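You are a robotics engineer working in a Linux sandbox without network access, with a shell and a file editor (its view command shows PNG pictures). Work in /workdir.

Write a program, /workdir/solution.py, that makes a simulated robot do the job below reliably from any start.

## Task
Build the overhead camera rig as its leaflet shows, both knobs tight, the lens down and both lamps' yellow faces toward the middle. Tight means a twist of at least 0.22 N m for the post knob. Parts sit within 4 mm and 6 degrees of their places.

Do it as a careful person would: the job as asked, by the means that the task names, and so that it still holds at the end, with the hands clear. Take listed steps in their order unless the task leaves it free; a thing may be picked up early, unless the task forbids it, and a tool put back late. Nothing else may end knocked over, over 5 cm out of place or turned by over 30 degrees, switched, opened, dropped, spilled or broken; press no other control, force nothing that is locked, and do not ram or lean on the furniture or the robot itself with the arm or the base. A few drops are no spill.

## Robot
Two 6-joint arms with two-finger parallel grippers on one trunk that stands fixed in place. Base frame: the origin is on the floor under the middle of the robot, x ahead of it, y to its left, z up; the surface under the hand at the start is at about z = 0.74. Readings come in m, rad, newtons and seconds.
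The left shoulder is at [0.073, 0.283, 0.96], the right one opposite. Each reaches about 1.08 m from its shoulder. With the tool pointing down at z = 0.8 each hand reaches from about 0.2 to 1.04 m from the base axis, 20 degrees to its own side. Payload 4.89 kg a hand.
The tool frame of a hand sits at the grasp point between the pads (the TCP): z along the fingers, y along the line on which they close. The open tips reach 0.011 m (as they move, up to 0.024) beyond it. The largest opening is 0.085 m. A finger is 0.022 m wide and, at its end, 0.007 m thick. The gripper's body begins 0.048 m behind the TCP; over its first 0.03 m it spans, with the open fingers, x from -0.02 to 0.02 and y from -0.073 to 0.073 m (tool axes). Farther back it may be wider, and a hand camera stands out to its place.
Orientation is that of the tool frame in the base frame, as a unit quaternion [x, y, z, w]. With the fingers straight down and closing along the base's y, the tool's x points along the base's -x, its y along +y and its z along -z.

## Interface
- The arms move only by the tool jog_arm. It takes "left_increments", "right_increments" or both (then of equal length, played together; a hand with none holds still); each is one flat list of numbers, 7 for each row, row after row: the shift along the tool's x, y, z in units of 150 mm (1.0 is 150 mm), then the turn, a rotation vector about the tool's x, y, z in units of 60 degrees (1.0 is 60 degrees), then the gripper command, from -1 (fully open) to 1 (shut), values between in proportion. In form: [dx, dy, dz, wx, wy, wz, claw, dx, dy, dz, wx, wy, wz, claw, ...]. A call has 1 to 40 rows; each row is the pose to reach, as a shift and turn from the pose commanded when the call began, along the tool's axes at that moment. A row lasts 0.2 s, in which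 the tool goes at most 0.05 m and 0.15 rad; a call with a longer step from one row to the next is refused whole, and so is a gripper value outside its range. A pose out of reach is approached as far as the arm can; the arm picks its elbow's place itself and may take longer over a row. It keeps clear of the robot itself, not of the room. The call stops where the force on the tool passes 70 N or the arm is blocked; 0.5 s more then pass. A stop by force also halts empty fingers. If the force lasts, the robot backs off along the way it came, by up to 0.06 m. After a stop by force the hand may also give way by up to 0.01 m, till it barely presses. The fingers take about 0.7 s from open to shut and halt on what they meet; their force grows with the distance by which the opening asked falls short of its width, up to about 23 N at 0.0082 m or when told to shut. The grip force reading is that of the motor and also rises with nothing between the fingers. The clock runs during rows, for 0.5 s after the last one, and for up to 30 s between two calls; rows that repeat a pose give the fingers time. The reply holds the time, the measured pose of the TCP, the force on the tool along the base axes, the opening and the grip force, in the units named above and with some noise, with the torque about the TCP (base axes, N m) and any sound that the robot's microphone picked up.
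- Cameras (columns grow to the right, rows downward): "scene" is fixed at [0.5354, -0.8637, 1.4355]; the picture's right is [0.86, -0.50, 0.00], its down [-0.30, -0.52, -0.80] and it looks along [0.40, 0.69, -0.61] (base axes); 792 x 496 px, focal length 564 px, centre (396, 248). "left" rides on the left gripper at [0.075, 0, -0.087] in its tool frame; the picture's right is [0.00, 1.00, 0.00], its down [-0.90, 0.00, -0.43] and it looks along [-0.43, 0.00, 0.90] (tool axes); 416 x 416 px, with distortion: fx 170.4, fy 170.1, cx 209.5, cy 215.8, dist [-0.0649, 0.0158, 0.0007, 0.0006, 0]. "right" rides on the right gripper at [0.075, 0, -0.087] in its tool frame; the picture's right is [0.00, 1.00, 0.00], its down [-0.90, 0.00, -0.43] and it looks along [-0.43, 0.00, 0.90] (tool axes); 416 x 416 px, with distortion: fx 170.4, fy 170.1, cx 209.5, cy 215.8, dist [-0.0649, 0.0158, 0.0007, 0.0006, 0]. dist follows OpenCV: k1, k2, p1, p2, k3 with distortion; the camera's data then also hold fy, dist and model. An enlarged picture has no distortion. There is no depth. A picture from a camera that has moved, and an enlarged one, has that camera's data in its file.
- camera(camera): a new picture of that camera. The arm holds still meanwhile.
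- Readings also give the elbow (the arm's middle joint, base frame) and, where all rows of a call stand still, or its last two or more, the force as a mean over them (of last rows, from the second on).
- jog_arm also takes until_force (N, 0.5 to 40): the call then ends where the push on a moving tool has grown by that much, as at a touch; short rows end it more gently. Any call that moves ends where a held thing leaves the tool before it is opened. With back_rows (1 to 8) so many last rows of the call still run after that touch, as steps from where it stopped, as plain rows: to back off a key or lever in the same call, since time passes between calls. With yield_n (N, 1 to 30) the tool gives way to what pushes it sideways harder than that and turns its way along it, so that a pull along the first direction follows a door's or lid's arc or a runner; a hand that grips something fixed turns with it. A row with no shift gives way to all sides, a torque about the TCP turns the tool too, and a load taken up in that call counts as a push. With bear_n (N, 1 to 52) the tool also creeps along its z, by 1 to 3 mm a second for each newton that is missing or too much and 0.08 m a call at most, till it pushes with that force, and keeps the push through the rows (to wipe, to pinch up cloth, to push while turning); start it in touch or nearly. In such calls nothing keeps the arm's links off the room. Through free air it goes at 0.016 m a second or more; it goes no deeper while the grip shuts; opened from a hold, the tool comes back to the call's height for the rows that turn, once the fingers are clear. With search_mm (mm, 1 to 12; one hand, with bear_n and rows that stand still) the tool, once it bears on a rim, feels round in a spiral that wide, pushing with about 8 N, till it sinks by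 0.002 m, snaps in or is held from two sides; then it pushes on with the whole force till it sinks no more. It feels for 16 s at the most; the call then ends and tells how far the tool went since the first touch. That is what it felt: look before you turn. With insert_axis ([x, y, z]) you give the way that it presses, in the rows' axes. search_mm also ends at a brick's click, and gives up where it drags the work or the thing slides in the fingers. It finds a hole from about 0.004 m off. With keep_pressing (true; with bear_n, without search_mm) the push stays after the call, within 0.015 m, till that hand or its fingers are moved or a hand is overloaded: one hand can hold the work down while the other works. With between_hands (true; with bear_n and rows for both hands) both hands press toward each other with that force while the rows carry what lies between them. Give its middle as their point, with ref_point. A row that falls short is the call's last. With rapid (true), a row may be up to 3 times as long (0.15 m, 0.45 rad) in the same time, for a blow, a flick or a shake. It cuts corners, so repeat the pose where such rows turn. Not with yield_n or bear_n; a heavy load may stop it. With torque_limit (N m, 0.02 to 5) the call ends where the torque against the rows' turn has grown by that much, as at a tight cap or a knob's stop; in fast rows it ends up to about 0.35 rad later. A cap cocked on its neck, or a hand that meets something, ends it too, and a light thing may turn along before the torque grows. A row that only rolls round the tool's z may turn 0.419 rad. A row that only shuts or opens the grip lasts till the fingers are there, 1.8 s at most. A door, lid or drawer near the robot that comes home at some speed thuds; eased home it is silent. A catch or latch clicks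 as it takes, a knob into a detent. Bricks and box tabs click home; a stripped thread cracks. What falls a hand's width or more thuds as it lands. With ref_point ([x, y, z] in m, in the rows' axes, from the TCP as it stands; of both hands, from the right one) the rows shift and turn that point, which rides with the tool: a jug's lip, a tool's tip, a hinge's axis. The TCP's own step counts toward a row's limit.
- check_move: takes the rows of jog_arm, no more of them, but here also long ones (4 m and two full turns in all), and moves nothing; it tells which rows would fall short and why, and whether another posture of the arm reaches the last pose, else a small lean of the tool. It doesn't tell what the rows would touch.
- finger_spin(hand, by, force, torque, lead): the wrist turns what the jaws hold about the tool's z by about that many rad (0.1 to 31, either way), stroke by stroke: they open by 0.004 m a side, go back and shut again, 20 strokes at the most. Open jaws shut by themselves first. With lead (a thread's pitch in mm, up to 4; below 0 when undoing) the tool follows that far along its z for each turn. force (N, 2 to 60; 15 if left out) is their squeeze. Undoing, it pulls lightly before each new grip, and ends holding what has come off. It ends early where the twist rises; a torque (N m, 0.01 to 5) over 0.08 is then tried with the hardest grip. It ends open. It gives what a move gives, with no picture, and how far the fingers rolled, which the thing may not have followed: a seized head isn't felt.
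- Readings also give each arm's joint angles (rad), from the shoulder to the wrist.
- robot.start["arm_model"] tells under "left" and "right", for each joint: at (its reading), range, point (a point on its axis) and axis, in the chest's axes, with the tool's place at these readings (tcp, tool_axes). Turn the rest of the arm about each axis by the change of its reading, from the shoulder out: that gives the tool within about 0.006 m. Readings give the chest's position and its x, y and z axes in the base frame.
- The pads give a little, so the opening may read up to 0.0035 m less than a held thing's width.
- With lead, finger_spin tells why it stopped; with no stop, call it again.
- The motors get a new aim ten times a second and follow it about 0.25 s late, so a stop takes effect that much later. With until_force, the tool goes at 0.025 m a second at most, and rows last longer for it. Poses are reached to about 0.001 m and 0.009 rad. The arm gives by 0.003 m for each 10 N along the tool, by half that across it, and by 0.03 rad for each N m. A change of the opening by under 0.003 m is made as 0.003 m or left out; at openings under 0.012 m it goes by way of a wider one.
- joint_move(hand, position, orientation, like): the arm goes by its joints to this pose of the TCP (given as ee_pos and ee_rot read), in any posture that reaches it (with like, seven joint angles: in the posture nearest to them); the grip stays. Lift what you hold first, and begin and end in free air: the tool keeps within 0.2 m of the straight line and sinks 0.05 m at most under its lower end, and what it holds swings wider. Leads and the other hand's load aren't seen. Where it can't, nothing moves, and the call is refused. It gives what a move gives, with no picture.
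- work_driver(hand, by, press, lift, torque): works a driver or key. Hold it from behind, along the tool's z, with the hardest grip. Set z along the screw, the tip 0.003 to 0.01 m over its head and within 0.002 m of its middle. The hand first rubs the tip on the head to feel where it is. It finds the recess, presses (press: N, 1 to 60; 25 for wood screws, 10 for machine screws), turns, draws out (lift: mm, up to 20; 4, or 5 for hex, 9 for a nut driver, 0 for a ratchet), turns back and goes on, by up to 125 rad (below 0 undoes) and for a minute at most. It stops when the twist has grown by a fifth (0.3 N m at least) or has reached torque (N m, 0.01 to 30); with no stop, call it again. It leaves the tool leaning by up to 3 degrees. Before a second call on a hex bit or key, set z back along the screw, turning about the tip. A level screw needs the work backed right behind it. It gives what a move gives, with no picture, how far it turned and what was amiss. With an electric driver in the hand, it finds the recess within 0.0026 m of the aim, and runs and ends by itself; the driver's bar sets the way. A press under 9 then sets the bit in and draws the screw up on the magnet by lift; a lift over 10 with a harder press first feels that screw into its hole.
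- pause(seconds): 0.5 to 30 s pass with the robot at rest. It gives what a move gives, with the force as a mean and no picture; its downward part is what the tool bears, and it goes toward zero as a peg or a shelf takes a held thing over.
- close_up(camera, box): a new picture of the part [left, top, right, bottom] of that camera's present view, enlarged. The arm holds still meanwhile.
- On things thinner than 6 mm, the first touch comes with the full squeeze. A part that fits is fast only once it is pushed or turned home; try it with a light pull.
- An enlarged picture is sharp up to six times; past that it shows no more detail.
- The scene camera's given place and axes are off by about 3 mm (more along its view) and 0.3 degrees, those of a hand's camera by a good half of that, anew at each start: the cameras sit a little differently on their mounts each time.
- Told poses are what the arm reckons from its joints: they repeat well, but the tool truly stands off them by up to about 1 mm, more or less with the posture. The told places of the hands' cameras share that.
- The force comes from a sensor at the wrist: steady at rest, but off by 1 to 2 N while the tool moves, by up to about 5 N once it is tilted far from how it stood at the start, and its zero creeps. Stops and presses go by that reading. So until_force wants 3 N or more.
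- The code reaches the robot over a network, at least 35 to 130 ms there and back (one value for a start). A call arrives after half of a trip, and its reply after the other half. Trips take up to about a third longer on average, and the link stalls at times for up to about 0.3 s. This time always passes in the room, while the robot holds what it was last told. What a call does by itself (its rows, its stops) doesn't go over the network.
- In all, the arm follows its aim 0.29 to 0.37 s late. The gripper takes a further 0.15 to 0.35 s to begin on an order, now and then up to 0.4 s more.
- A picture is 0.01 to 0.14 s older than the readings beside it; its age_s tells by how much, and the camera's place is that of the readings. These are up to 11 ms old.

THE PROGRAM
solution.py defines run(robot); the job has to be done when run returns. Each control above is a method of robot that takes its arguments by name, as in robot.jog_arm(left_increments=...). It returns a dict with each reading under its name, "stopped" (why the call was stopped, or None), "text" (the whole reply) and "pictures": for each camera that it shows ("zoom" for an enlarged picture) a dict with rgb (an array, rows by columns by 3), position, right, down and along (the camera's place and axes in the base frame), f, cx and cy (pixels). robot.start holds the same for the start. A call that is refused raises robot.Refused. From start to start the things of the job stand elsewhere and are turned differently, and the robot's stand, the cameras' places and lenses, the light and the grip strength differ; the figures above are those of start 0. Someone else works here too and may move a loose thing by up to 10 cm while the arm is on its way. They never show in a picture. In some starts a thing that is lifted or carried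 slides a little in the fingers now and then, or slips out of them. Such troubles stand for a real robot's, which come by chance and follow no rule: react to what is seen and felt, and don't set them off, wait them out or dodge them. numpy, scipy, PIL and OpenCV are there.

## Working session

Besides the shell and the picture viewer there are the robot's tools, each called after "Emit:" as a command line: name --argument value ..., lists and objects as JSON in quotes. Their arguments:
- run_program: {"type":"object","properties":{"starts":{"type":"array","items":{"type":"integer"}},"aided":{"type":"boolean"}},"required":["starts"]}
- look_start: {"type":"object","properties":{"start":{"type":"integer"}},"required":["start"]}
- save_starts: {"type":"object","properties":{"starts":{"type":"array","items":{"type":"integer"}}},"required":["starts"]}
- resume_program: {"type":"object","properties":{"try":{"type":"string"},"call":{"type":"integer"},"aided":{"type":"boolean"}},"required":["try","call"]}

Start 0 reads:
t: 0.0
left_ee_pos: [0.6285, 0.3387, 1.0749]
left_ee_rot: [-0.001, 1.0, 0.0, 0.0]
left_ft_force: [0.0, 0.0, 0.0]
left_ft_torque: [0.0, 0.0, 0.0]
left_grip_width: 0.0853
left_gripper_force: 0.2
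left_joint angles: [-0.094, 0.169, 0.0, 1.56, 1.73, 1.571, -0.091]
left_elbow: [0.1319, 0.42, 1.379]
right_ee_pos: [0.6038, -0.2663, 0.9885]
right_ee_rot: [0.0, 1.0, 0.0, 0.0]
right_ft_force: [0.0, 0.0, 0.0]
right_ft_torque: [0.0, 0.0, 0.0]
right_grip_width: 0.0853
right_gripper_force: 0.1
right_joint angles: [0.037, 0.202, 0.0, 1.751, 1.951, 1.571, 0.037]
right_elbow: [0.145, -0.4098, 1.3759]
chest position: [0.0002, -0.0002, 0.9599]
chest axes: [[1.0, 0.0, 0.0], [0.0, 1.0, 0.0], [0.0, 0.0, 1.0]]
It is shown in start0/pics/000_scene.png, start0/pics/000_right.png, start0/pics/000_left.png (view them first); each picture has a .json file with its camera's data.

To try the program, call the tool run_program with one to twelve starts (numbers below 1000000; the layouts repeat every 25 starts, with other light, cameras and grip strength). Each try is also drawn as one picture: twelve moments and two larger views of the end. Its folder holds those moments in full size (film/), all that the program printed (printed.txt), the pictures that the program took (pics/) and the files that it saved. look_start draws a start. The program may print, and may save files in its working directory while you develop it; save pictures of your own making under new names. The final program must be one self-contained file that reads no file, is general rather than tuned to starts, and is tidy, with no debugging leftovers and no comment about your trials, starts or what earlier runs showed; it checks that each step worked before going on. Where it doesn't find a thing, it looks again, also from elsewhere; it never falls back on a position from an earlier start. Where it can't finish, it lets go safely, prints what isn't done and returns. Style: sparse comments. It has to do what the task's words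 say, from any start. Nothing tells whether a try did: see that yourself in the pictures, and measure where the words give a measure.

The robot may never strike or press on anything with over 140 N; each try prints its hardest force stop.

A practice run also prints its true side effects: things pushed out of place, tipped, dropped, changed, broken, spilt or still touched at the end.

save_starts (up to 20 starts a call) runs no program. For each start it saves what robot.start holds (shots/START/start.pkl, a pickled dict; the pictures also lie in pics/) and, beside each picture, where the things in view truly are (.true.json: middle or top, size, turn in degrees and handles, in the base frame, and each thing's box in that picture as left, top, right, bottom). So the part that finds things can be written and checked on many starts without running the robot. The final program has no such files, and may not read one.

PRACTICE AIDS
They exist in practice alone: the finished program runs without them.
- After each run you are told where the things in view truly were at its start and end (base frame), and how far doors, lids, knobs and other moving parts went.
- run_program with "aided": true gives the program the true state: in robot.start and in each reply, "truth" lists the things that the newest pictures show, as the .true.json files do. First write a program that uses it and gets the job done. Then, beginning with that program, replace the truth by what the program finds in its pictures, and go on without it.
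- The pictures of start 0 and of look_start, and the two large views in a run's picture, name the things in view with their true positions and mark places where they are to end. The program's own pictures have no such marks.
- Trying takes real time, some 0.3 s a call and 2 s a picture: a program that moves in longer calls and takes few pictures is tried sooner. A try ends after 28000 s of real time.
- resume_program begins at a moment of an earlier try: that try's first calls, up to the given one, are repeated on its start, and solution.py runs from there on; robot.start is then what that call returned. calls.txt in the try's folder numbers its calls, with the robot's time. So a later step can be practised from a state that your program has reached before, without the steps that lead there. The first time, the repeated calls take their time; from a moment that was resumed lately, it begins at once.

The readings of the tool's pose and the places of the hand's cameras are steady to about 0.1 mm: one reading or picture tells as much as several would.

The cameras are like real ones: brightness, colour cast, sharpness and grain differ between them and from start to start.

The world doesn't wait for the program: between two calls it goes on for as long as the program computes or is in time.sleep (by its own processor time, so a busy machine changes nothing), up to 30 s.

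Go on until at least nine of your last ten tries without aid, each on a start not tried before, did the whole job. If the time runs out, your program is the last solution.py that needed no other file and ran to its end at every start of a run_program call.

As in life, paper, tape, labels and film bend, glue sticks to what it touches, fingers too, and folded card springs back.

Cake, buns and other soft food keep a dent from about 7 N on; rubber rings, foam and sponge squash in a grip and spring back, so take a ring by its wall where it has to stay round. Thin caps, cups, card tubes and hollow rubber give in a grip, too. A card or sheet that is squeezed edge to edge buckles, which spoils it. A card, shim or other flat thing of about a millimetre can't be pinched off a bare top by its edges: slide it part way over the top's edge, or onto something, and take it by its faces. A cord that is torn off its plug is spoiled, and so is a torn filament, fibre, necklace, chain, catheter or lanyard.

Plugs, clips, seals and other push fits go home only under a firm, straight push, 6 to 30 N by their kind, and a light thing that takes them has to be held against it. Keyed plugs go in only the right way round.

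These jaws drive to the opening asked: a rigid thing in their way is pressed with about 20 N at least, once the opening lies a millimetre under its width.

```bash
cd /workdir; ls -laR . | head -50; cat start0/pics/*.json; nproc; free -g; python3 -c "import numpy, scipy, cv2, PIL, sys; print(sys.version, numpy.__version__, scipy.__version__, cv2.__version__, PIL.__version__)"
```

```text
.:
total 16
drwxr-xr-x  4 agent agent 4096 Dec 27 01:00 .
drwxr-xr-x 22 root  root  4096 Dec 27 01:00 ..
drwxr-xr-x  2 agent agent 4096 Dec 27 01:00 pics
drwxr-xr-x  3 agent agent 4096 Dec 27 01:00 start0

./pics:
total 8
drwxr-xr-x 2 agent agent 4096 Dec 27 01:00 .
drwxr-xr-x 4 agent agent 4096 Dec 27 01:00 ..

./start0:
total 12
drwxr-xr-x 3 agent agent 4096 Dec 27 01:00 .
drwxr-xr-x 4 agent agent 4096 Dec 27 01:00 ..
drwxr-xr-x 2 agent agent 4096 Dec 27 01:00 pics

./start0/pics:
total 1148
drwxr-xr-x 2 agent agent   4096 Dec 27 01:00 .
drwxr-xr-x 3 agent agent   4096 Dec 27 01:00 ..
-rw-r--r-- 1 agent agent    273 Jan  1  1970 000_left.json
-rw-r--r-- 1 agent agent 267662 Jan  1  1970 000_left.png
-rw-r--r-- 1 agent agent    272 Jan  1  1970 000_right.json
-rw-r--r-- 1 agent agent 233835 Jan  1  1970 000_right.png
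-rw-r--r-- 1 agent agent    198 Jan  1  1970 000_scene.json
-rw-r--r-- 1 agent agent 645520 Jan  1  1970 000_scene.png
{"position": [0.5535, 0.338, 1.1622], "right": [-0.0031, 1.0, -0.0002], "down": [0.9022, 0.0029, 0.4313], "along": [0.4313, 0.0012, -0.9022], "f": 170.4, "cx": 209.5, "cy": 215.8, "fy": 170.1, "dist": [-0.0649, 0.0158, 0.0007, 0.0006, 0], "model": "radial", "age_s": 0.084}{"position": [0.5289, -0.2651, 1.0754], "right": [-0.0006, 1.0, 0.0005], "down": [0.902, 0.0003, 0.4318], "along": [0.4318, 0.0007, -0.902], "f": 170.4, "cx": 209.5, "cy": 215.8, "fy": 170.1, "dist": [-0.0649, 0.0158, 0.0007, 0.0006, 0], "model": "radial", "age_s": 0.076}{"position": [0.5354, -0.8637, 1.4355], "right": [0.8645, -0.5026, 0.0], "down": [-0.3049, -0.5244, -0.795], "along": [0.3996, 0.6873, -0.6066], "f": 563.5, "cx": 396.0, "cy": 248.0, "age_s": 0.069}2
               total        used        free      shared  buff/cache   available
Mem:               3           0           3           0           0           3
Swap:              0           0           0
3.13.15 (main, Aug  5 2026, 12:25:43) [GCC 15.3.0] 2.3.5 1.16.1 4.12.0 12.3.0
```

View /workdir/start0/pics/000_scene.png

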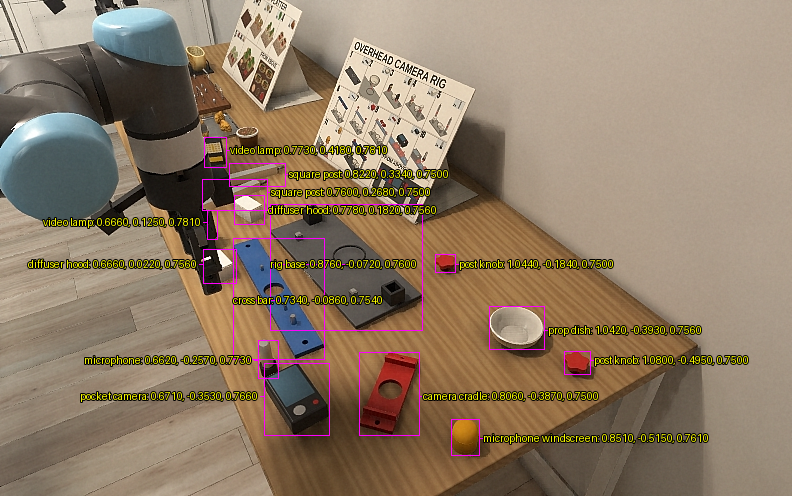

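View /workdir/start0/pics/000_right.png

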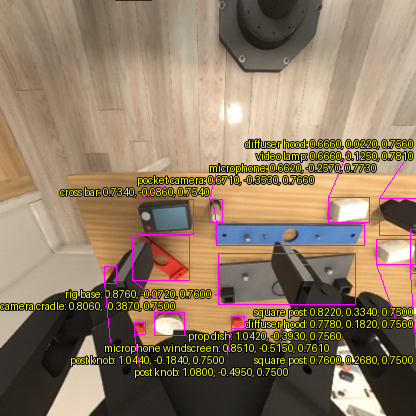

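View /workdir/start0/pics/000_left.png

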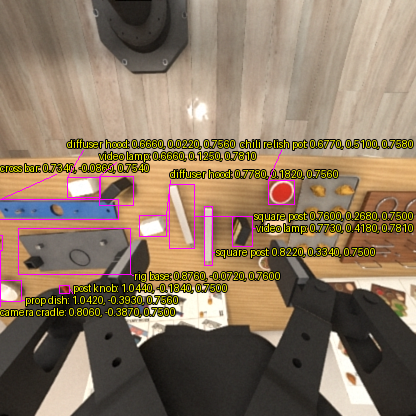

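Emit:
save_starts --starts '[0,1,2,3,4,5,6,7,8,9,10,11]'

```text
shots/0: start.pkl, pics/000_scene.true.json, pics/000_right.true.json, pics/000_left.true.json
shots/1: start.pkl, pics/000_scene.true.json, pics/000_right.true.json, pics/000_left.true.json
shots/2: start.pkl, pics/000_scene.true.json, pics/000_right.true.json, pics/000_left.true.json
shots/3: start.pkl, pics/000_scene.true.json, pics/000_right.true.json, pics/000_left.true.json
shots/4: start.pkl, pics/000_scene.true.json, pics/000_right.true.json, pics/000_left.true.json
shots/5: start.pkl, pics/000_scene.true.json, pics/000_right.true.json, pics/000_left.true.json
shots/6: start.pkl, pics/000_scene.true.json, pics/000_right.true.json, pics/000_left.true.json
shots/7: start.pkl, pics/000_scene.true.json, pics/000_right.true.json, pics/000_left.true.json
shots/8: start.pkl, pics/000_scene.true.json, pics/000_right.true.json, pics/000_left.true.json
shots/9: start.pkl, pics/000_scene.true.json, pics/000_right.true.json, pics/000_left.true.json
shots/10: start.pkl, pics/000_scene.true.json, pics/000_right.true.json, pics/000_left.true.json
shots/11: start.pkl, pics/000_scene.true.json, pics/000_right.true.json, pics/000_left.true.json
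```

```bash
cd /workdir; cat > solution.py <<'EOF'
import numpy as np
def run(robot):
    print(robot.start.keys())
    print(robot.start['text'])
    print(robot.start['arm_model'])
    print(robot.start.get('truth'))
    r = robot.close_up(camera="scene", box=[305,30,485,230])
    print(r.keys(), r['text'])
    z = r['pictures']['zoom']
    print({k:(v if k!='rgb' else v.shape) for k,v in z.items()})
    r = robot.close_up(camera="scene", box=[325,35,415,125])
    r = robot.close_up(camera="scene", box=[385,50,480,145])
    r = robot.close_up(camera="scene", box=[310,100,400,190])
    r = robot.close_up(camera="scene", box=[365,125,465,225])
    r = robot.close_up(camera="scene", box=[220,190,440,370])
    r = robot.close_up(camera="scene", box=[240,330,440,450])
    r = robot.close_up(camera="scene", box=[420,240,620,470])
    r = robot.close_up(camera="scene", box=[180,120,320,300])
EOF
```

```text
(no output)
```

Emit:
run_program --starts '[0]' --aided true

```text
start 0: the program ran to its end; ended at 1 s after 9 calls; force stops 0; side effects: none; picture: runs/002_start0/film.png
truly, at the start (base frame, m): rig base middle [0.876, -0.072, 0.76], turned -85.0 degrees; prop dish middle [1.042, -0.393, 0.756], turned 117.0 degrees; cross bar middle [0.734, -0.086, 0.754], turned -91.0 degrees; square post middle [0.822, 0.334, 0.75], turned -91.0 degrees; camera cradle middle [0.806, -0.387, 0.75], turned -137.0 degrees; pocket camera middle [0.671, -0.353, 0.766], turned -86.0 degrees; diffuser hood middle [0.778, 0.182, 0.756], turned -72.0 degrees; microphone middle [0.662, -0.257, 0.773], turned 29.0 degrees; video lamp middle [0.666, 0.125, 0.781], turned 129.0 degrees; microphone windscreen middle [0.851, -0.515, 0.761], turned -100.0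 degrees; diffuser hood middle [0.666, 0.022, 0.756], turned -81.0 degrees; square post middle [0.76, 0.268, 0.75], turned -78.0 degrees; video lamp middle [0.773, 0.418, 0.781], turned -16.0 degrees; post knob middle [1.044, -0.184, 0.75], turned -145.0 degrees; post knob middle [1.08, -0.495, 0.75], turned 119.0 degrees; chili relish pot middle [0.677, 0.51, 0.758], turned -90.0 degrees
truly, at the end (base frame, m): rig base middle [0.876, -0.072, 0.76], turned -85.0 degrees; prop dish middle [1.042, -0.393, 0.756], turned 117.0 degrees; cross bar middle [0.734, -0.086, 0.754], turned -91.0 degrees; square post middle [0.822, 0.334, 0.75], turned -91.0 degrees; camera cradle middle [0.806, -0.387, 0.75], turned -137.0 degrees; pocket camera middle [0.671, -0.353, 0.766], turned -86.0 degrees; diffuser hood middle [0.778, 0.182, 0.756], turned -72.0 degrees; microphone middle [0.662, -0.257, 0.773], turned 29.0 degrees; video lamp middle [0.666, 0.125, 0.781], turned 129.0 degrees; microphone windscreen middle [0.851, -0.515, 0.761], turned -100.0 degrees; diffuser hood middle [0.666, 0.022, 0.756], turned -81.0 degrees; square post middle [0.76, 0.268, 0.75], turned -78.0 degrees; video lamp middle [0.773, 0.418, 0.781], turned -16.0 degrees; post knob middle [1.044, -0.184, 0.75], turned -145.0 degrees; post knob middle [1.08, -0.495, 0.75], turned 119.0 degrees; chili relish pot middle [0.677, 0.51, 0.758], turned -90.0 degrees
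 'size': [0.088, 0.088, 0.031], 'yaw': 117.0, 'tilt': 0, 'foot_top_z': [0.74, 0.771]}, {'name': 'cross bar', 'centre': [0.734, -0.086, 0.754], 'size': [0.336, 0.05, 0.028], 'yaw': -91.0, 'tilt': 0, 'foot_top_z': [0.74, 0.768]}, {'name': 'square post', 'centre': [0.822, 0.334, 0.75], 'size': [0.02, 0.02, 0.192], 'yaw': -91.0, 'tilt': 90, 'foot_top_z': [0.74, 0.76]}, {'name': 'camera cradle', 'centre': [0.806, -0.387, 0.75], 'size': [0.14, 0.05, 0.02], 'yaw': -137.0, 'tilt': 0, 'foot_top_z': [0.74, 0.76]}, {'name': 'pocket camera', 'centre': [0.671, -0.353, 0.766], 'size': [0.094, 0.056, 0.052], 'yaw': -86.0, 'tilt': 0, 'foot_top_z': [0.74, 0.792]}, {'name': 'diffuser hood', 'centre': [0.778, 0.182, 0.756], 'size': [0.058, 0.034, 0.033], 'yaw': -72.0, 'tilt': 0, 'foot_top_z': [0.74, 0.773]}, {'name': 'microphone', 'centre': [0.662, -0.257, 0.773], 'size': [0.026, 0.025, 0.066], 'yaw': 29.0, 'tilt': 0, 'foot_top_z': [0.74, 0.806]}, {'name': 'video lamp', 'centre': [0.666, 0.125, 0.781], 'size': [0.05, 0.026, 0.082], 'yaw': 129.0, 'tilt': 0, 'foot_top_z': [0.74, 0.822]}, {'name': 'microphone windscreen', 'centre': [0.851, -0.515, 0.761], 'size': [0.036, 0.036, 0.042], 'yaw': -100.0, 'tilt': 0, 'foot_top_z': [0.74, 0.782]}, {'name': 'diffuser hood', 'centre': [0.666, 0.022, 0.756], 'size': [0.058, 0.034, 0.033], 'yaw': -81.0, 'tilt': 0, 'foot_top_z': [0.74, 0.773]}, {'name': 'square post', 'centre': [0.76, 0.268, 0.75], 'size': [0.02, 0.02, 0.192], 'yaw': -78.0, 'tilt': 90, 'foot_top_z': [0.74, 0.76]}, {'name': 'video lamp', 'centre': [0.773, 0.418, 0.781], 'size': [0.05, 0.026, 0.082], 'yaw': -16.0, 'tilt': 0, 'foot_top_z': [0.74, 0.822]}, {'name': 'post knob', 'centre': [1.044, -0.184, 0.75], 'size': [0.038, 0.037, 0.021], 'yaw': -145.0, 'tilt': 0, 'foot_top_z': [0.74, 0.761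]}, {'name': 'post knob', 'centre': [1.08, -0.495, 0.75], 'size': [0.038, 0.037, 0.021], 'yaw': 119.0, 'tilt': 0, 'foot_top_z': [0.74, 0.761]}, {'name': 'chili relish pot', 'centre': [0.677, 0.51, 0.758], 'size': [0.057, 0.057, 0.037], 'yaw': -90.0, 'tilt': 0, 'foot_top_z': [0.74, 0.777]}]
dict_keys(['stopped', 'text', '2.48 times; it has an f, cx and cy of its own', 'truth', 'pictures']) 2.48 times; it has an f, cx and cy of its own
{'position': array([ 0.5354, -0.8637,  1.4355]), 'right': array([ 0.8645, -0.5026,  0.    ]), 'down': array([-0.3049, -0.5244, -0.795 ]), 'along': array([ 0.3996,  0.6873, -0.6066]), 'f': 1397.6, 'cx': 398.5, 'cy': 540.6, 'age_s': 0.083, 'rgb': (496, 792, 3)}
```

```bash
cd /workdir; ls -R runs shots/0; head -c 6000 runs/002_start0/printed.txt; cat runs/002_start0/calls.txt; cat shots/0/pics/000_scene.true.json
```

```text
runs:
002_start0

runs/002_start0:
calls.txt
film
film.png
pics
printed.txt
solution.py

runs/002_start0/film:
00_0s.png
01_0s.png
02_0s.png
03_0s.png
04_0s.png
05_0s.png
06_1s.png
07_1s.png
08_1s.png
09_1s.png
10_1s.png
11_1s.png

runs/002_start0/pics:
000_left.json
000_left.png
000_right.json
000_right.png
000_scene.json
000_scene.png
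001_zoom.json
001_zoom.png
002_zoom.json
002_zoom.png
003_zoom.json
003_zoom.png
004_zoom.json
004_zoom.png
005_zoom.json
005_zoom.png
006_zoom.json
006_zoom.png
007_zoom.json
007_zoom.png
008_zoom.json
008_zoom.png
009_zoom.json
009_zoom.png

shots/0:
pics
start.pkl

shots/0/pics:
000_left.json
000_left.png
000_left.true.json
000_right.json
000_right.png
000_right.true.json
000_scene.json
000_scene.png
000_scene.true.json
dict_keys(['stopped', 'text', 't', 'left_ee_pos', 'left_ee_rot', 'left_ft_force', 'left_ft_torque', 'left_grip_width', 'left_gripper_force', 'left_joint angles', 'left_elbow', 'right_ee_pos', 'right_ee_rot', 'right_ft_force', 'right_ft_torque', 'right_grip_width', 'right_gripper_force', 'right_joint angles', 'right_elbow', 'chest position', 'chest axes', 'truth', 'pictures', 'arm_model'])
t: 0.0
left_ee_pos: [0.6285, 0.3387, 1.0749]
left_ee_rot: [-0.001, 1.0, 0.0, 0.0]
left_ft_force: [0.0, 0.0, 0.0]
left_ft_torque: [0.0, 0.0, 0.0]
left_grip_width: 0.0853
left_gripper_force: 0.2
left_joint angles: [-0.094, 0.169, 0.0, 1.56, 1.73, 1.571, -0.091]
left_elbow: [0.1319, 0.42, 1.379]
right_ee_pos: [0.6038, -0.2663, 0.9885]
right_ee_rot: [0.0, 1.0, 0.0, 0.0]
right_ft_force: [0.0, 0.0, 0.0]
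right_ft_torque: [0.0, 0.0, 0.0]
right_grip_width: 0.0853
right_gripper_force: 0.1
right_joint angles: [0.037, 0.202, 0.0, 1.751, 1.951, 1.571, 0.037]
right_elbow: [0.145, -0.4098, 1.3759]
chest position: [0.0002, -0.0002, 0.9599]
chest axes: [[1.0, 0.0, 0.0], [0.0, 1.0, 0.0], [0.0, 0.0, 1.0]]
{'left': {'at': [-0.09338, 0.16895, 0.0, 1.56032, 1.7291, 1.57045, -0.09093], 'range': [[-2.96706, 2.96706], [-1.65806, 1.95477], [0.0, 0.0], [0.03491, 2.86234], [-1.15192, 4.76475], [-2.96706, 2.96706], [-3.05433, 3.05433]], 'point': [[0.06, 0.42, 0.0], [0.0729, 0.2826, 0.0], [0.0729, 0.2826, 0.0], [0.1318, 0.4197, 0.4189], [0.5172, 0.4558, 0.357], [0.5291, 0.3294, 0.357], [0.6286, 0.3387, 0.257]], 'axis': [[0.0, 0.0, -1.0], [-0.0933, 0.9956, 0.0], [0.0, 0.0, 0.0], [-0.0933, 0.9956, 0.0], [0.0933, -0.9956, 0.0], [0.9956, 0.0933, -0.0003], [0.0003, 0.0005, 1.0]], 'slides': [False, False, False, False, False, False, False], 'tcp': [0.6286, 0.3386, 0.115], 'tool_axes': [[-1.0, -0.0026, 0.0003], [-0.0026, 1.0, -0.0005], [-0.0003, -0.0005, -1.0]]}, 'right': {'at': [0.03613, 0.20176, 0.0, 1.75022, 1.95215, 1.57097, 0.03595], 'range': [[-2.96706, 2.96706], [-1.65806, 1.95477], [0.0, 0.0], [0.03491, 2.86234], [-1.15192, 4.76475], [-2.96706, 2.96706], [-3.05433, 3.05433]], 'point': [[0.06, -0.42, 0.0], [0.055, -0.2821, 0.0], [0.055, -0.2821, 0.0], [0.1448, -0.4099, 0.4164], [0.5085, -0.3968, 0.2706], [0.5039, -0.2699, 0.2706], [0.6038, -0.2663, 0.1706]], 'axis': [[0.0, 0.0, 1.0], [-0.036, 0.9993, 0.0], [0.0, 0.0, 0.0], [-0.036, 0.9993, 0.0], [0.036, -0.9993, 0.0], [-0.9994, -0.036, -0.0002], [0.0002, -0.0001, -1.0]], 'slides': [False, False, False, False, False, False, False], 'tcp': [0.6039, -0.2663, 0.0285], 'tool_axes': [[-1.0, -0.0002, -0.0002], [-0.0002, 1.0, -0.0001], [0.0002, -0.0001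, -1.0]]}}
[{'name': 'rig base', 'centre': [0.876, -0.072, 0.76], 'size': [0.34, 0.14, 0.04], 'yaw': -85.0, 'tilt': 0, 'foot_top_z': [0.74, 0.78]}, {'name': 'prop dish', 'centre': [1.042, -0.393, 0.756], 'size': [0.088, 0.088, 0.031], 'yaw': 117.0, 'tilt': 0, 'foot_top_z': [0.74, 0.771]}, {'name': 'cross bar', 'centre': [0.734, -0.086, 0.754], 'size': [0.336, 0.05, 0.028], 'yaw': -91.0, 'tilt': 0, 'foot_top_z': [0.74, 0.768]}, {'name': 'square post', 'centre': [0.822, 0.334, 0.75], 'size': [0.02, 0.02, 0.192], 'yaw': -91.0, 'tilt': 90, 'foot_top_z': [0.74, 0.76]}, {'name': 'camera cradle', 'centre': [0.806, -0.387, 0.75], 'size': [0.14, 0.05, 0.02], 'yaw': -137.0, 'tilt': 0, 'foot_top_z': [0.74, 0.76]}, {'name': 'pocket camera', 'centre': [0.671, -0.353, 0.766], 'size': [0.094, 0.056, 0.052], 'yaw': -86.0, 'tilt': 0, 'foot_top_z': [0.74, 0.792]}, {'name': 'diffuser hood', 'centre': [0.778, 0.182, 0.756], 'size': [0.058, 0.034, 0.033], 'yaw': -72.0, 'tilt': 0, 'foot_top_z': [0.74, 0.773]}, {'name': 'microphone', 'centre': [0.662, -0.257, 0.773], 'size': [0.026, 0.025, 0.066], 'yaw': 29.0, 'tilt': 0, 'foot_top_z': [0.74, 0.806]}, {'name': 'video lamp', 'centre': [0.666, 0.125, 0.781], 'size': [0.05, 0.026, 0.082], 'yaw': 129.0, 'tilt': 0, 'foot_top_z': [0.74, 0.822]}, {'name': 'microphone windscreen', 'centre': [0.851, -0.515, 0.761], 'size': [0.036, 0.036, 0.042], 'yaw': -100.0, 'tilt': 0, 'foot_top_z': [0.74, 0.782]}, {'name': 'diffuser hood', 'centre': [0.666, 0.022, 0.756], 'size': [0.058, 0.034, 0.033], 'yaw': -81.0, 'tilt': 0, 'foot_top_z': [0.74, 0.773]}, {'name': 'square post', 'centre': [0.76, 0.268, 0.75], 'size': [0.02, 0.02, 0.192], 'yaw': -78.0, 'tilt': 90, 'foot_top_z': [0.74, 0.76]}, {'name': 'video lamp', 'centre': [0.773, 0.418, 0.781], 'size': [0.05, 0.026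, 0.082], 'yaw': -16.0, 'tilt': 0, 'foot_top_z': [0.74, 0.822]}, {'name': 'post knob', 'centre': [1.044, -0.184, 0.75], 'size': [0.038, 0.037, 0.021], 'yaw': -145.0, 'tilt': 0, 'foot_top_z': [0.74, 0.761]}, {'name': 'post knob', 'centre': [1.08, -0.495, 0.75], 'size': [0.038, 0.037, 0.021], 'yaw': 119.0, 'tilt': 0, 'foot_top_z': [0.74, 0.761]}, {'name': 'chili relish pot', 'centre': [0.677, 0.51, 0.758], 'size': [0.057, 0.057, 0.037], 'yaw': -90.0, 'tilt': 0, 'foot_top_z': [0.74, 0.777]}]
dict_keys(['stopped', 'text', '2.48 times; it has an f, cx and cy of its own', 'truth', 'pictures']) 2.48 times; it has an f, cx and cy of its own
{'position': array([ 0.5354, -0.8637,  1.4355]), 'right': array([ 0.8645, -0.5026,  0.    ]), 'down': array([-0.3049, -0.5244, -0.795 ]), 'along': array([ 0.3996,  0.6873, -0.6066]), 'f': 1397.6, 'cx': 398.5, 'cy': 540.6, 'age_s': 0.083, 'rgb': (496, 792, 3)}
1 0.1 s close_up
2 0.2 s close_up
3 0.3 s close_up
4 0.4 s close_up
5 0.5 s close_up
6 0.6 s close_up
7 0.7 s close_up
8 0.8 s close_up
9 0.9 s close_up
{"time_s": 0.0, "things": [{"name": "rig base", "centre": [0.876, -0.072, 0.76], "size": [0.34, 0.14, 0.04], "yaw": -85.0, "tilt": 0, "foot_top_z": [0.74, 0.78], "box": [270, 204, 422, 330]}, {"name": "prop dish", "centre": [1.042, -0.393, 0.756], "size": [0.088, 0.088, 0.031], "yaw": 117.0, "tilt": 0, "foot_top_z": [0.74, 0.771], "box": [489, 306, 544, 349]}, {"name": "cross bar", "centre": [0.734, -0.086, 0.754], "size": [0.336, 0.05, 0.028], "yaw": -91.0, "tilt": 0, "foot_top_z": [0.74, 0.768], "box": [233, 238, 324, 359]}, {"name": "square post", "centre": [0.822, 0.334, 0.75], "size": [0.02, 0.02, 0.192], "yaw": -91.0, "tilt": 90, "foot_top_z": [0.74, 0.76], "box": [229, 163, 285, 186]}, {"name": "camera cradle", "centre": [0.806, -0.387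, 0.75], "size": [0.14, 0.05, 0.02], "yaw": -137.0, "tilt": 0, "foot_top_z": [0.74, 0.76], "box": [359, 352, 419, 435]}, {"name": "pocket camera", "centre": [0.671, -0.353, 0.766], "size": [0.094, 0.056, 0.052], "yaw": -86.0, "tilt": 0, "foot_top_z": [0.74, 0.792], "box": [264, 363, 329, 435]}, {"name": "diffuser hood", "centre": [0.778, 0.182, 0.756], "size": [0.058, 0.034, 0.033], "yaw": -72.0, "tilt": 0, "foot_top_z": [0.74, 0.773], "box": [234, 195, 264, 224]}, {"name": "microphone", "centre": [0.662, -0.257, 0.773], "size": [0.026, 0.025, 0.066], "yaw": 29.0, "tilt": 0, "foot_top_z": [0.74, 0.806], "box": [258, 340, 278, 378]}, {"name": "video lamp", "centre": [0.666, 0.125, 0.781], "size": [0.05, 0.026, 0.082], "yaw": 129.0, "tilt": 0, "foot_top_z": [0.74, 0.822], "box": [207, 210, 217, 239]}, {"name": "microphone windscreen", "centre": [0.851, -0.515, 0.761], "size": [0.036, 0.036, 0.042], "yaw": -100.0, "tilt": 0, "foot_top_z": [0.74, 0.782], "box": [451, 419, 479, 455]}, {"name": "diffuser hood", "centre": [0.666, 0.022, 0.756], "size": [0.058, 0.034, 0.033], "yaw": -81.0, "tilt": 0, "foot_top_z": [0.74, 0.773], "box": [203, 249, 236, 283]}, {"name": "square post", "centre": [0.76, 0.268, 0.75], "size": [0.02, 0.02, 0.192], "yaw": -78.0, "tilt": 90, "foot_top_z": [0.74, 0.76], "box": [202, 179, 267, 210]}, {"name": "video lamp", "centre": [0.773, 0.418, 0.781], "size": [0.05, 0.026, 0.082], "yaw": -16.0, "tilt": 0, "foot_top_z": [0.74, 0.822], "box": [204, 137, 226, 167]}, {"name": "post knob", "centre": [1.044, -0.184, 0.75], "size": [0.038, 0.037, 0.021], "yaw": -145.0, "tilt": 0, "foot_top_z": [0.74, 0.761], "box": [435, 254, 455, 272]}, {"name": "post knob", "centre": [1.08, -0.495, 0.75], "size": [0.038, 0.037, 0.021], "yaw": 119.0, "tilt": 0, "foot_top_z":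 [0.74, 0.761], "box": [564, 351, 590, 374]}, {"name": "chili relish pot", "centre": [0.677, 0.51, 0.758], "size": [0.057, 0.057, 0.037], "yaw": -90.0, "tilt": 0, "foot_top_z": [0.74, 0.777]}]}
```

View /workdir/runs/002_start0/pics/001_zoom.png

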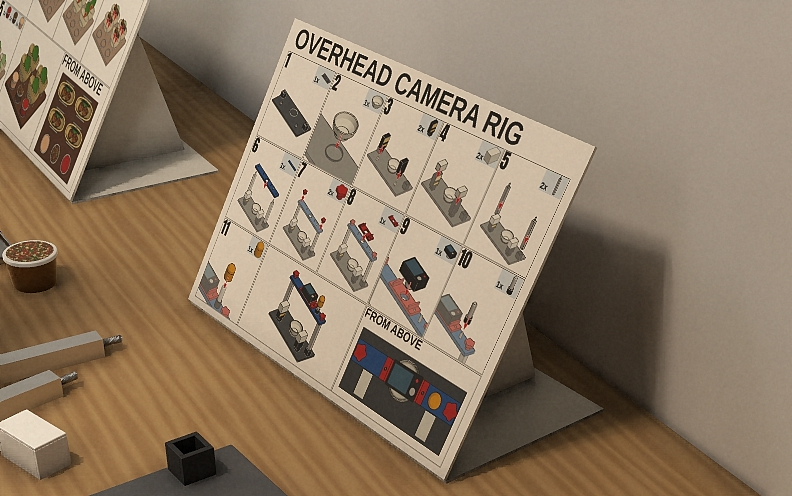

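View /workdir/runs/002_start0/pics/006_zoom.png

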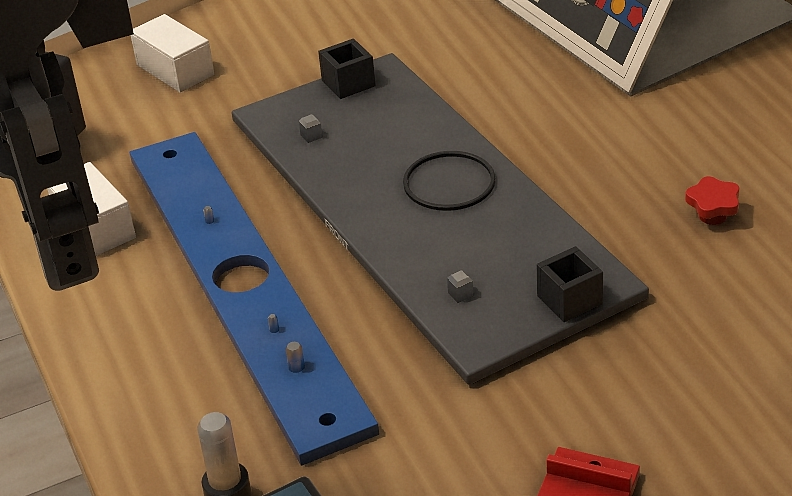

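View /workdir/runs/002_start0/film.png

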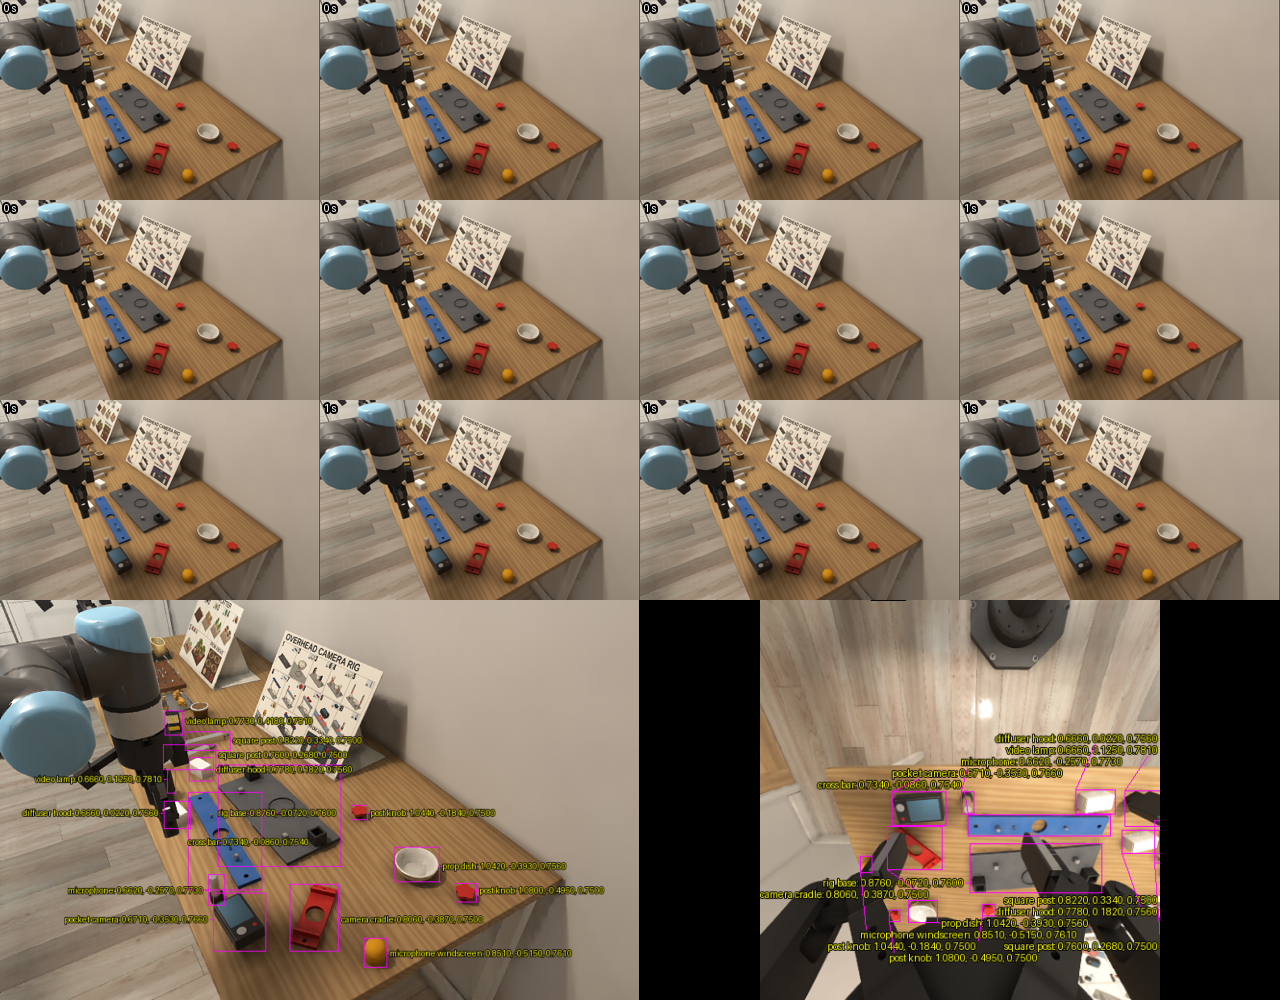

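View /workdir/runs/002_start0/pics/002_zoom.png

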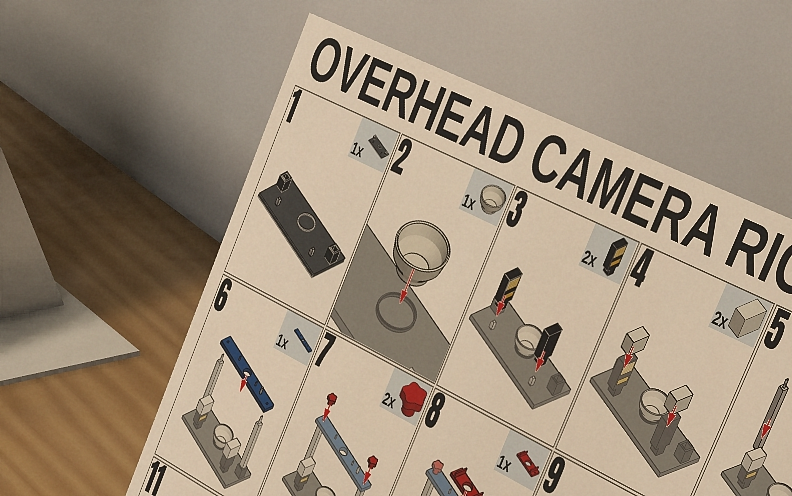

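View /workdir/runs/002_start0/pics/005_zoom.png

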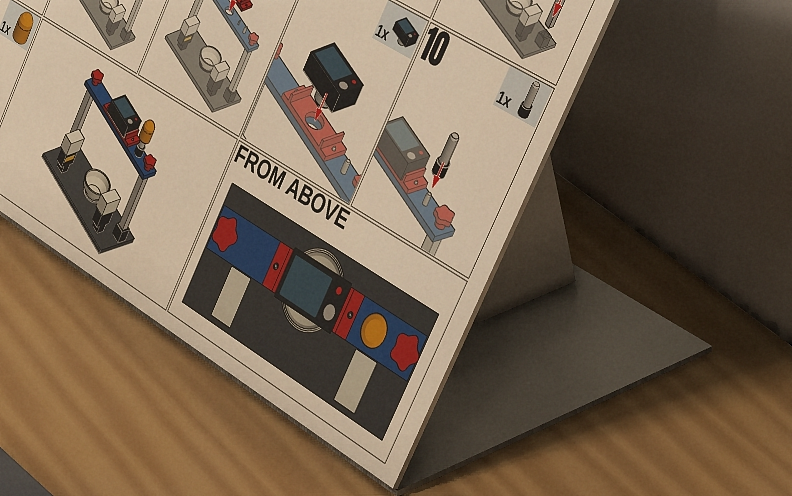

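View /workdir/runs/002_start0/pics/007_zoom.png

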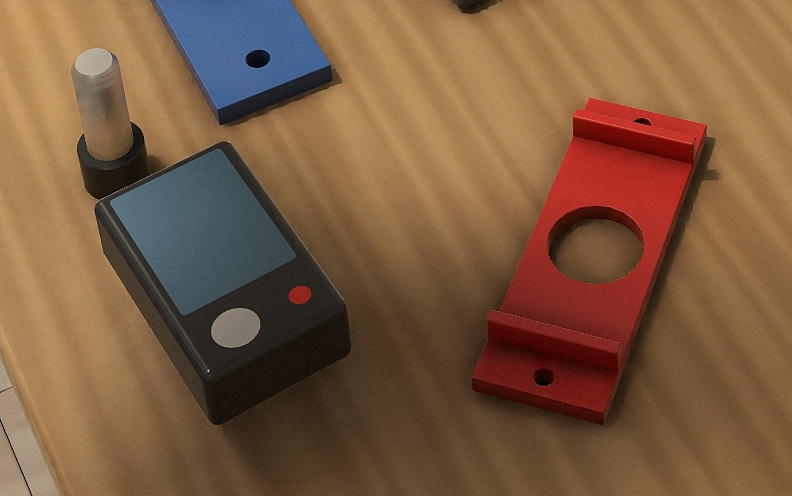

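View /workdir/runs/002_start0/pics/009_zoom.png

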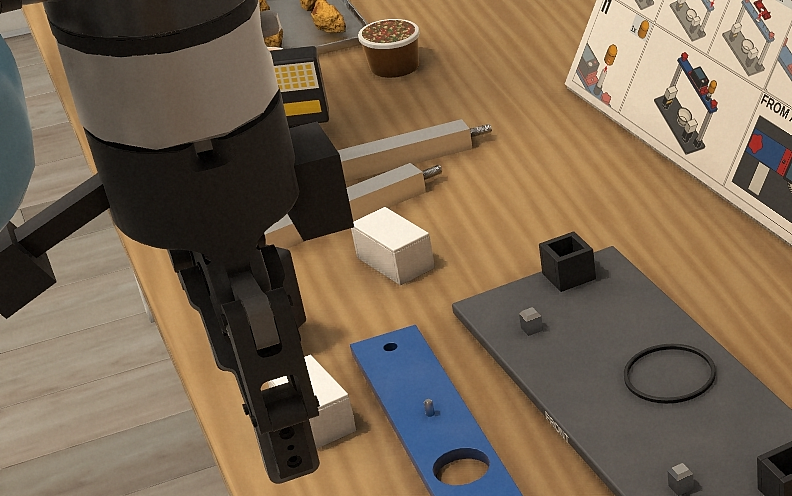

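```bash
cd /workdir; cat > tools_sheet.py <<'EOF'
import sys, numpy as np
from PIL import Image, ImageDraw
def sheet(files, out, cols=3, w=None, labels=True):
    ims=[Image.open(f).convert('RGB') if isinstance(f,str) else Image.fromarray(f) for f in files]
    if w: ims=[i.resize((w,int(i.height*w/i.width)),Image.LANCZOS) for i in ims]
    W=max(i.width for i in ims);H=max(i.height for i in ims)
    rows=(len(ims)+cols-1)//cols
    S=Image.new('RGB',(W*cols,H*rows))
    d=ImageDraw.Draw(S)
    for k,i in enumerate(ims):
        S.paste(i,((k%cols)*W,(k//cols)*H))
        if labels and isinstance(files[k],str): d.text(((k%cols)*W+3,(k//cols)*H+3),files[k][-30:],fill=(0,255,0))
    S.save(out)
if __name__=='__main__':
    sheet(sys.argv[4:],sys.argv[1],int(sys.argv[2]),int(sys.argv[3]) or None)
EOF
python3 tools_sheet.py pics/s.png 3 640 $(for i in 1 2 3 4 5 6 7 8 9 10 11 0; do echo shots/$i/pics/000_scene.png; done)
python3 - <<'EOF'
import pickle, json
for s in range(12):
    d=pickle.load(open(f'/workdir/shots/{s}/start.pkl','rb'))
    T={}
    for c in ['scene','left','right']:
        for t in json.load(open(f'/workdir/shots/{s}/pics/000_{c}.true.json'))['things']:
            T[(t['name'],tuple(t['centre']))]=t
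    print(s, d['left_ee_pos'], d['right_ee_pos'], d['chest position'], d['pictures']['scene']['position'], d['pictures']['scene']['along'], d['pictures']['scene']['f'])
    for k in sorted(T):
        t=T[k]; print('    ',t['name'],t['centre'],t['size'],t['yaw'],t['tilt'],t['foot_top_z'])
    if s>=3: break
EOF
```

```text
0 [0.6285, 0.3387, 1.0749] [0.6038, -0.2663, 0.9885] [0.0002, -0.0002, 0.9599] [ 0.5354 -0.8637  1.4355] [ 0.3996  0.6873 -0.6066] 563.5
     camera cradle [0.806, -0.387, 0.75] [0.14, 0.05, 0.02] -137.0 0 [0.74, 0.76]
     chili relish pot [0.677, 0.51, 0.758] [0.057, 0.057, 0.037] -90.0 0 [0.74, 0.777]
     cross bar [0.734, -0.086, 0.754] [0.336, 0.05, 0.028] -91.0 0 [0.74, 0.768]
     diffuser hood [0.666, 0.022, 0.756] [0.058, 0.034, 0.033] -81.0 0 [0.74, 0.773]
     diffuser hood [0.778, 0.182, 0.756] [0.058, 0.034, 0.033] -72.0 0 [0.74, 0.773]
     microphone [0.662, -0.257, 0.773] [0.026, 0.025, 0.066] 29.0 0 [0.74, 0.806]
     microphone windscreen [0.851, -0.515, 0.761] [0.036, 0.036, 0.042] -100.0 0 [0.74, 0.782]
     pocket camera [0.671, -0.353, 0.766] [0.094, 0.056, 0.052] -86.0 0 [0.74, 0.792]
     post knob [1.044, -0.184, 0.75] [0.038, 0.037, 0.021] -145.0 0 [0.74, 0.761]
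     post knob [1.08, -0.495, 0.75] [0.038, 0.037, 0.021] 119.0 0 [0.74, 0.761]
     prop dish [1.042, -0.393, 0.756] [0.088, 0.088, 0.031] 117.0 0 [0.74, 0.771]
     rig base [0.876, -0.072, 0.76] [0.34, 0.14, 0.04] -85.0 0 [0.74, 0.78]
     square post [0.76, 0.268, 0.75] [0.02, 0.02, 0.192] -78.0 90 [0.74, 0.76]
     square post [0.822, 0.334, 0.75] [0.02, 0.02, 0.192] -91.0 90 [0.74, 0.76]
     video lamp [0.666, 0.125, 0.781] [0.05, 0.026, 0.082] 129.0 0 [0.74, 0.822]
     video lamp [0.773, 0.418, 0.781] [0.05, 0.026, 0.082] -16.0 0 [0.74, 0.822]
1 [0.6356, 0.3437, 1.0858] [0.6318, -0.1606, 1.045] [-0.0002, 0.0001, 0.9599] [0.2809 0.3537 1.6908] [ 0.3365 -0.3685 -0.8666] 513.1
     camera cradle [0.864, -0.378, 0.75] [0.14, 0.05, 0.02] 40.0 0 [0.74, 0.76]
     chili relish pot [0.677, 0.51, 0.758] [0.057, 0.057, 0.037] -90.0 0 [0.74, 0.777]
     cross bar [0.677, -0.067, 0.754] [0.336, 0.05, 0.028] -81.0 0 [0.74, 0.768]
     diffuser hood [0.673, 0.408, 0.756] [0.058, 0.034, 0.033] 70.0 0 [0.74, 0.773]
     diffuser hood [0.871, 0.146, 0.756] [0.058, 0.034, 0.033] -144.0 0 [0.74, 0.773]
     microphone [0.739, -0.51, 0.773] [0.026, 0.025, 0.066] -148.0 0 [0.74, 0.806]
     microphone windscreen [0.712, -0.426, 0.761] [0.036, 0.036, 0.042] 52.0 0 [0.74, 0.782]
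     pocket camera [0.68, -0.329, 0.766] [0.094, 0.056, 0.052] 123.0 0 [0.74, 0.792]
     post knob [1.075, -0.318, 0.75] [0.038, 0.037, 0.021] 174.0 0 [0.74, 0.761]
     post knob [1.085, -0.4, 0.75] [0.038, 0.037, 0.021] -178.0 0 [0.74, 0.761]
     prop dish [1.064, -0.208, 0.756] [0.088, 0.088, 0.031] 28.0 0 [0.74, 0.771]
     rig base [0.862, -0.082, 0.76] [0.34, 0.14, 0.04] -88.0 0 [0.74, 0.78]
     square post [0.74, 0.336, 0.75] [0.02, 0.02, 0.192] -89.0 90 [0.74, 0.76]
     square post [0.831, 0.246, 0.75] [0.02, 0.02, 0.192] -91.0 90 [0.74, 0.76]
     video lamp [0.672, 0.239, 0.781] [0.05, 0.026, 0.082] -118.0 0 [0.74, 0.822]
     video lamp [0.927, 0.388, 0.781] [0.05, 0.026, 0.082] -121.0 0 [0.74, 0.822]
2 [0.5417, 0.1432, 1.0236] [0.6563, -0.3324, 1.0263] [0.0002, 0.0001, 0.9599] [0.6296 0.582  1.5053] [ 0.2341 -0.6484 -0.7244] 517.9
     camera cradle [0.761, -0.437, 0.75] [0.14, 0.05, 0.02] -86.0 0 [0.74, 0.76]
     chili relish pot [0.677, 0.41, 0.758] [0.057, 0.057, 0.037] -90.0 0 [0.74, 0.777]
     cross bar [0.703, -0.081, 0.754] [0.336, 0.05, 0.028] -91.0 0 [0.74, 0.768]
     diffuser hood [0.786, 0.291, 0.756] [0.058, 0.034, 0.033] -91.0 0 [0.74, 0.773]
     diffuser hood [0.944, 0.195, 0.756] [0.058, 0.034, 0.033] 174.0 0 [0.74, 0.773]
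     microphone [0.743, -0.328, 0.773] [0.026, 0.025, 0.066] 75.0 0 [0.74, 0.806]
     microphone windscreen [0.686, -0.433, 0.761] [0.036, 0.036, 0.042] 5.0 0 [0.74, 0.782]
     pocket camera [0.907, -0.428, 0.766] [0.094, 0.056, 0.052] 102.0 0 [0.74, 0.792]
     post knob [0.894, -0.536, 0.75] [0.038, 0.037, 0.021] -29.0 0 [0.74, 0.761]
     post knob [1.079, -0.317, 0.75] [0.038, 0.037, 0.021] 93.0 0 [0.74, 0.761]
     prop dish [1.092, -0.409, 0.756] [0.088, 0.088, 0.031] -77.0 0 [0.74, 0.771]
     rig base [0.879, -0.161, 0.76] [0.34, 0.14, 0.04] -83.0 0 [0.74, 0.78]
     square post [0.793, 0.175, 0.75] [0.02, 0.02, 0.192] -90.0 90 [0.74, 0.76]
     square post [0.795, 0.219, 0.75] [0.02, 0.02, 0.192] -88.0 90 [0.74, 0.76]
     video lamp [0.801, 0.121, 0.781] [0.05, 0.026, 0.082] -149.0 0 [0.74, 0.822]
     video lamp [0.928, 0.066, 0.781] [0.05, 0.026, 0.082] 104.0 0 [0.74, 0.822]
3 [0.526, 0.1939, 1.0474] [0.5561, -0.2372, 1.0308] [-0.0, 0.0001, 0.9601] [0.2393 0.9563 1.6248] [ 0.4413 -0.6638 -0.6038] 681.4
     camera cradle [0.771, -0.352, 0.75] [0.14, 0.05, 0.02] -88.0 0 [0.74, 0.76]
     cross bar [0.69, -0.113, 0.754] [0.336, 0.05, 0.028] -87.0 0 [0.74, 0.768]
     diffuser hood [0.706, 0.432, 0.756] [0.058, 0.034, 0.033] 68.0 0 [0.74, 0.773]
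     diffuser hood [0.93, 0.176, 0.756] [0.058, 0.034, 0.033] 6.0 0 [0.74, 0.773]
     microphone [0.675, -0.337, 0.773] [0.026, 0.025, 0.066] 77.0 0 [0.74, 0.806]
     microphone windscreen [0.903, -0.313, 0.761] [0.036, 0.036, 0.042] 55.0 0 [0.74, 0.782]
     pocket camera [0.706, -0.482, 0.766] [0.094, 0.056, 0.052] -163.0 0 [0.74, 0.792]
     post knob [1.012, -0.281, 0.75] [0.038, 0.037, 0.021] 12.0 0 [0.74, 0.761]
     post knob [1.066, -0.363, 0.75] [0.038, 0.037, 0.021] 25.0 0 [0.74, 0.761]
     prop dish [0.95, -0.479, 0.756] [0.088, 0.088, 0.031] -5.0 0 [0.74, 0.771]
     rig base [0.888, -0.088, 0.76] [0.34, 0.14, 0.04] -88.0 0 [0.74, 0.78]
     square post [0.75, 0.34, 0.75] [0.02, 0.02, 0.192] -73.0 90 [0.74, 0.76]
     square post [0.815, 0.263, 0.75] [0.02, 0.02, 0.192] -90.0 90 [0.74, 0.76]
     video lamp [0.701, 0.128, 0.781] [0.05, 0.026, 0.082] 58.0 0 [0.74, 0.822]
     video lamp [0.814, 0.189, 0.781] [0.05, 0.026, 0.082] 11.0 0 [0.74, 0.822]
```

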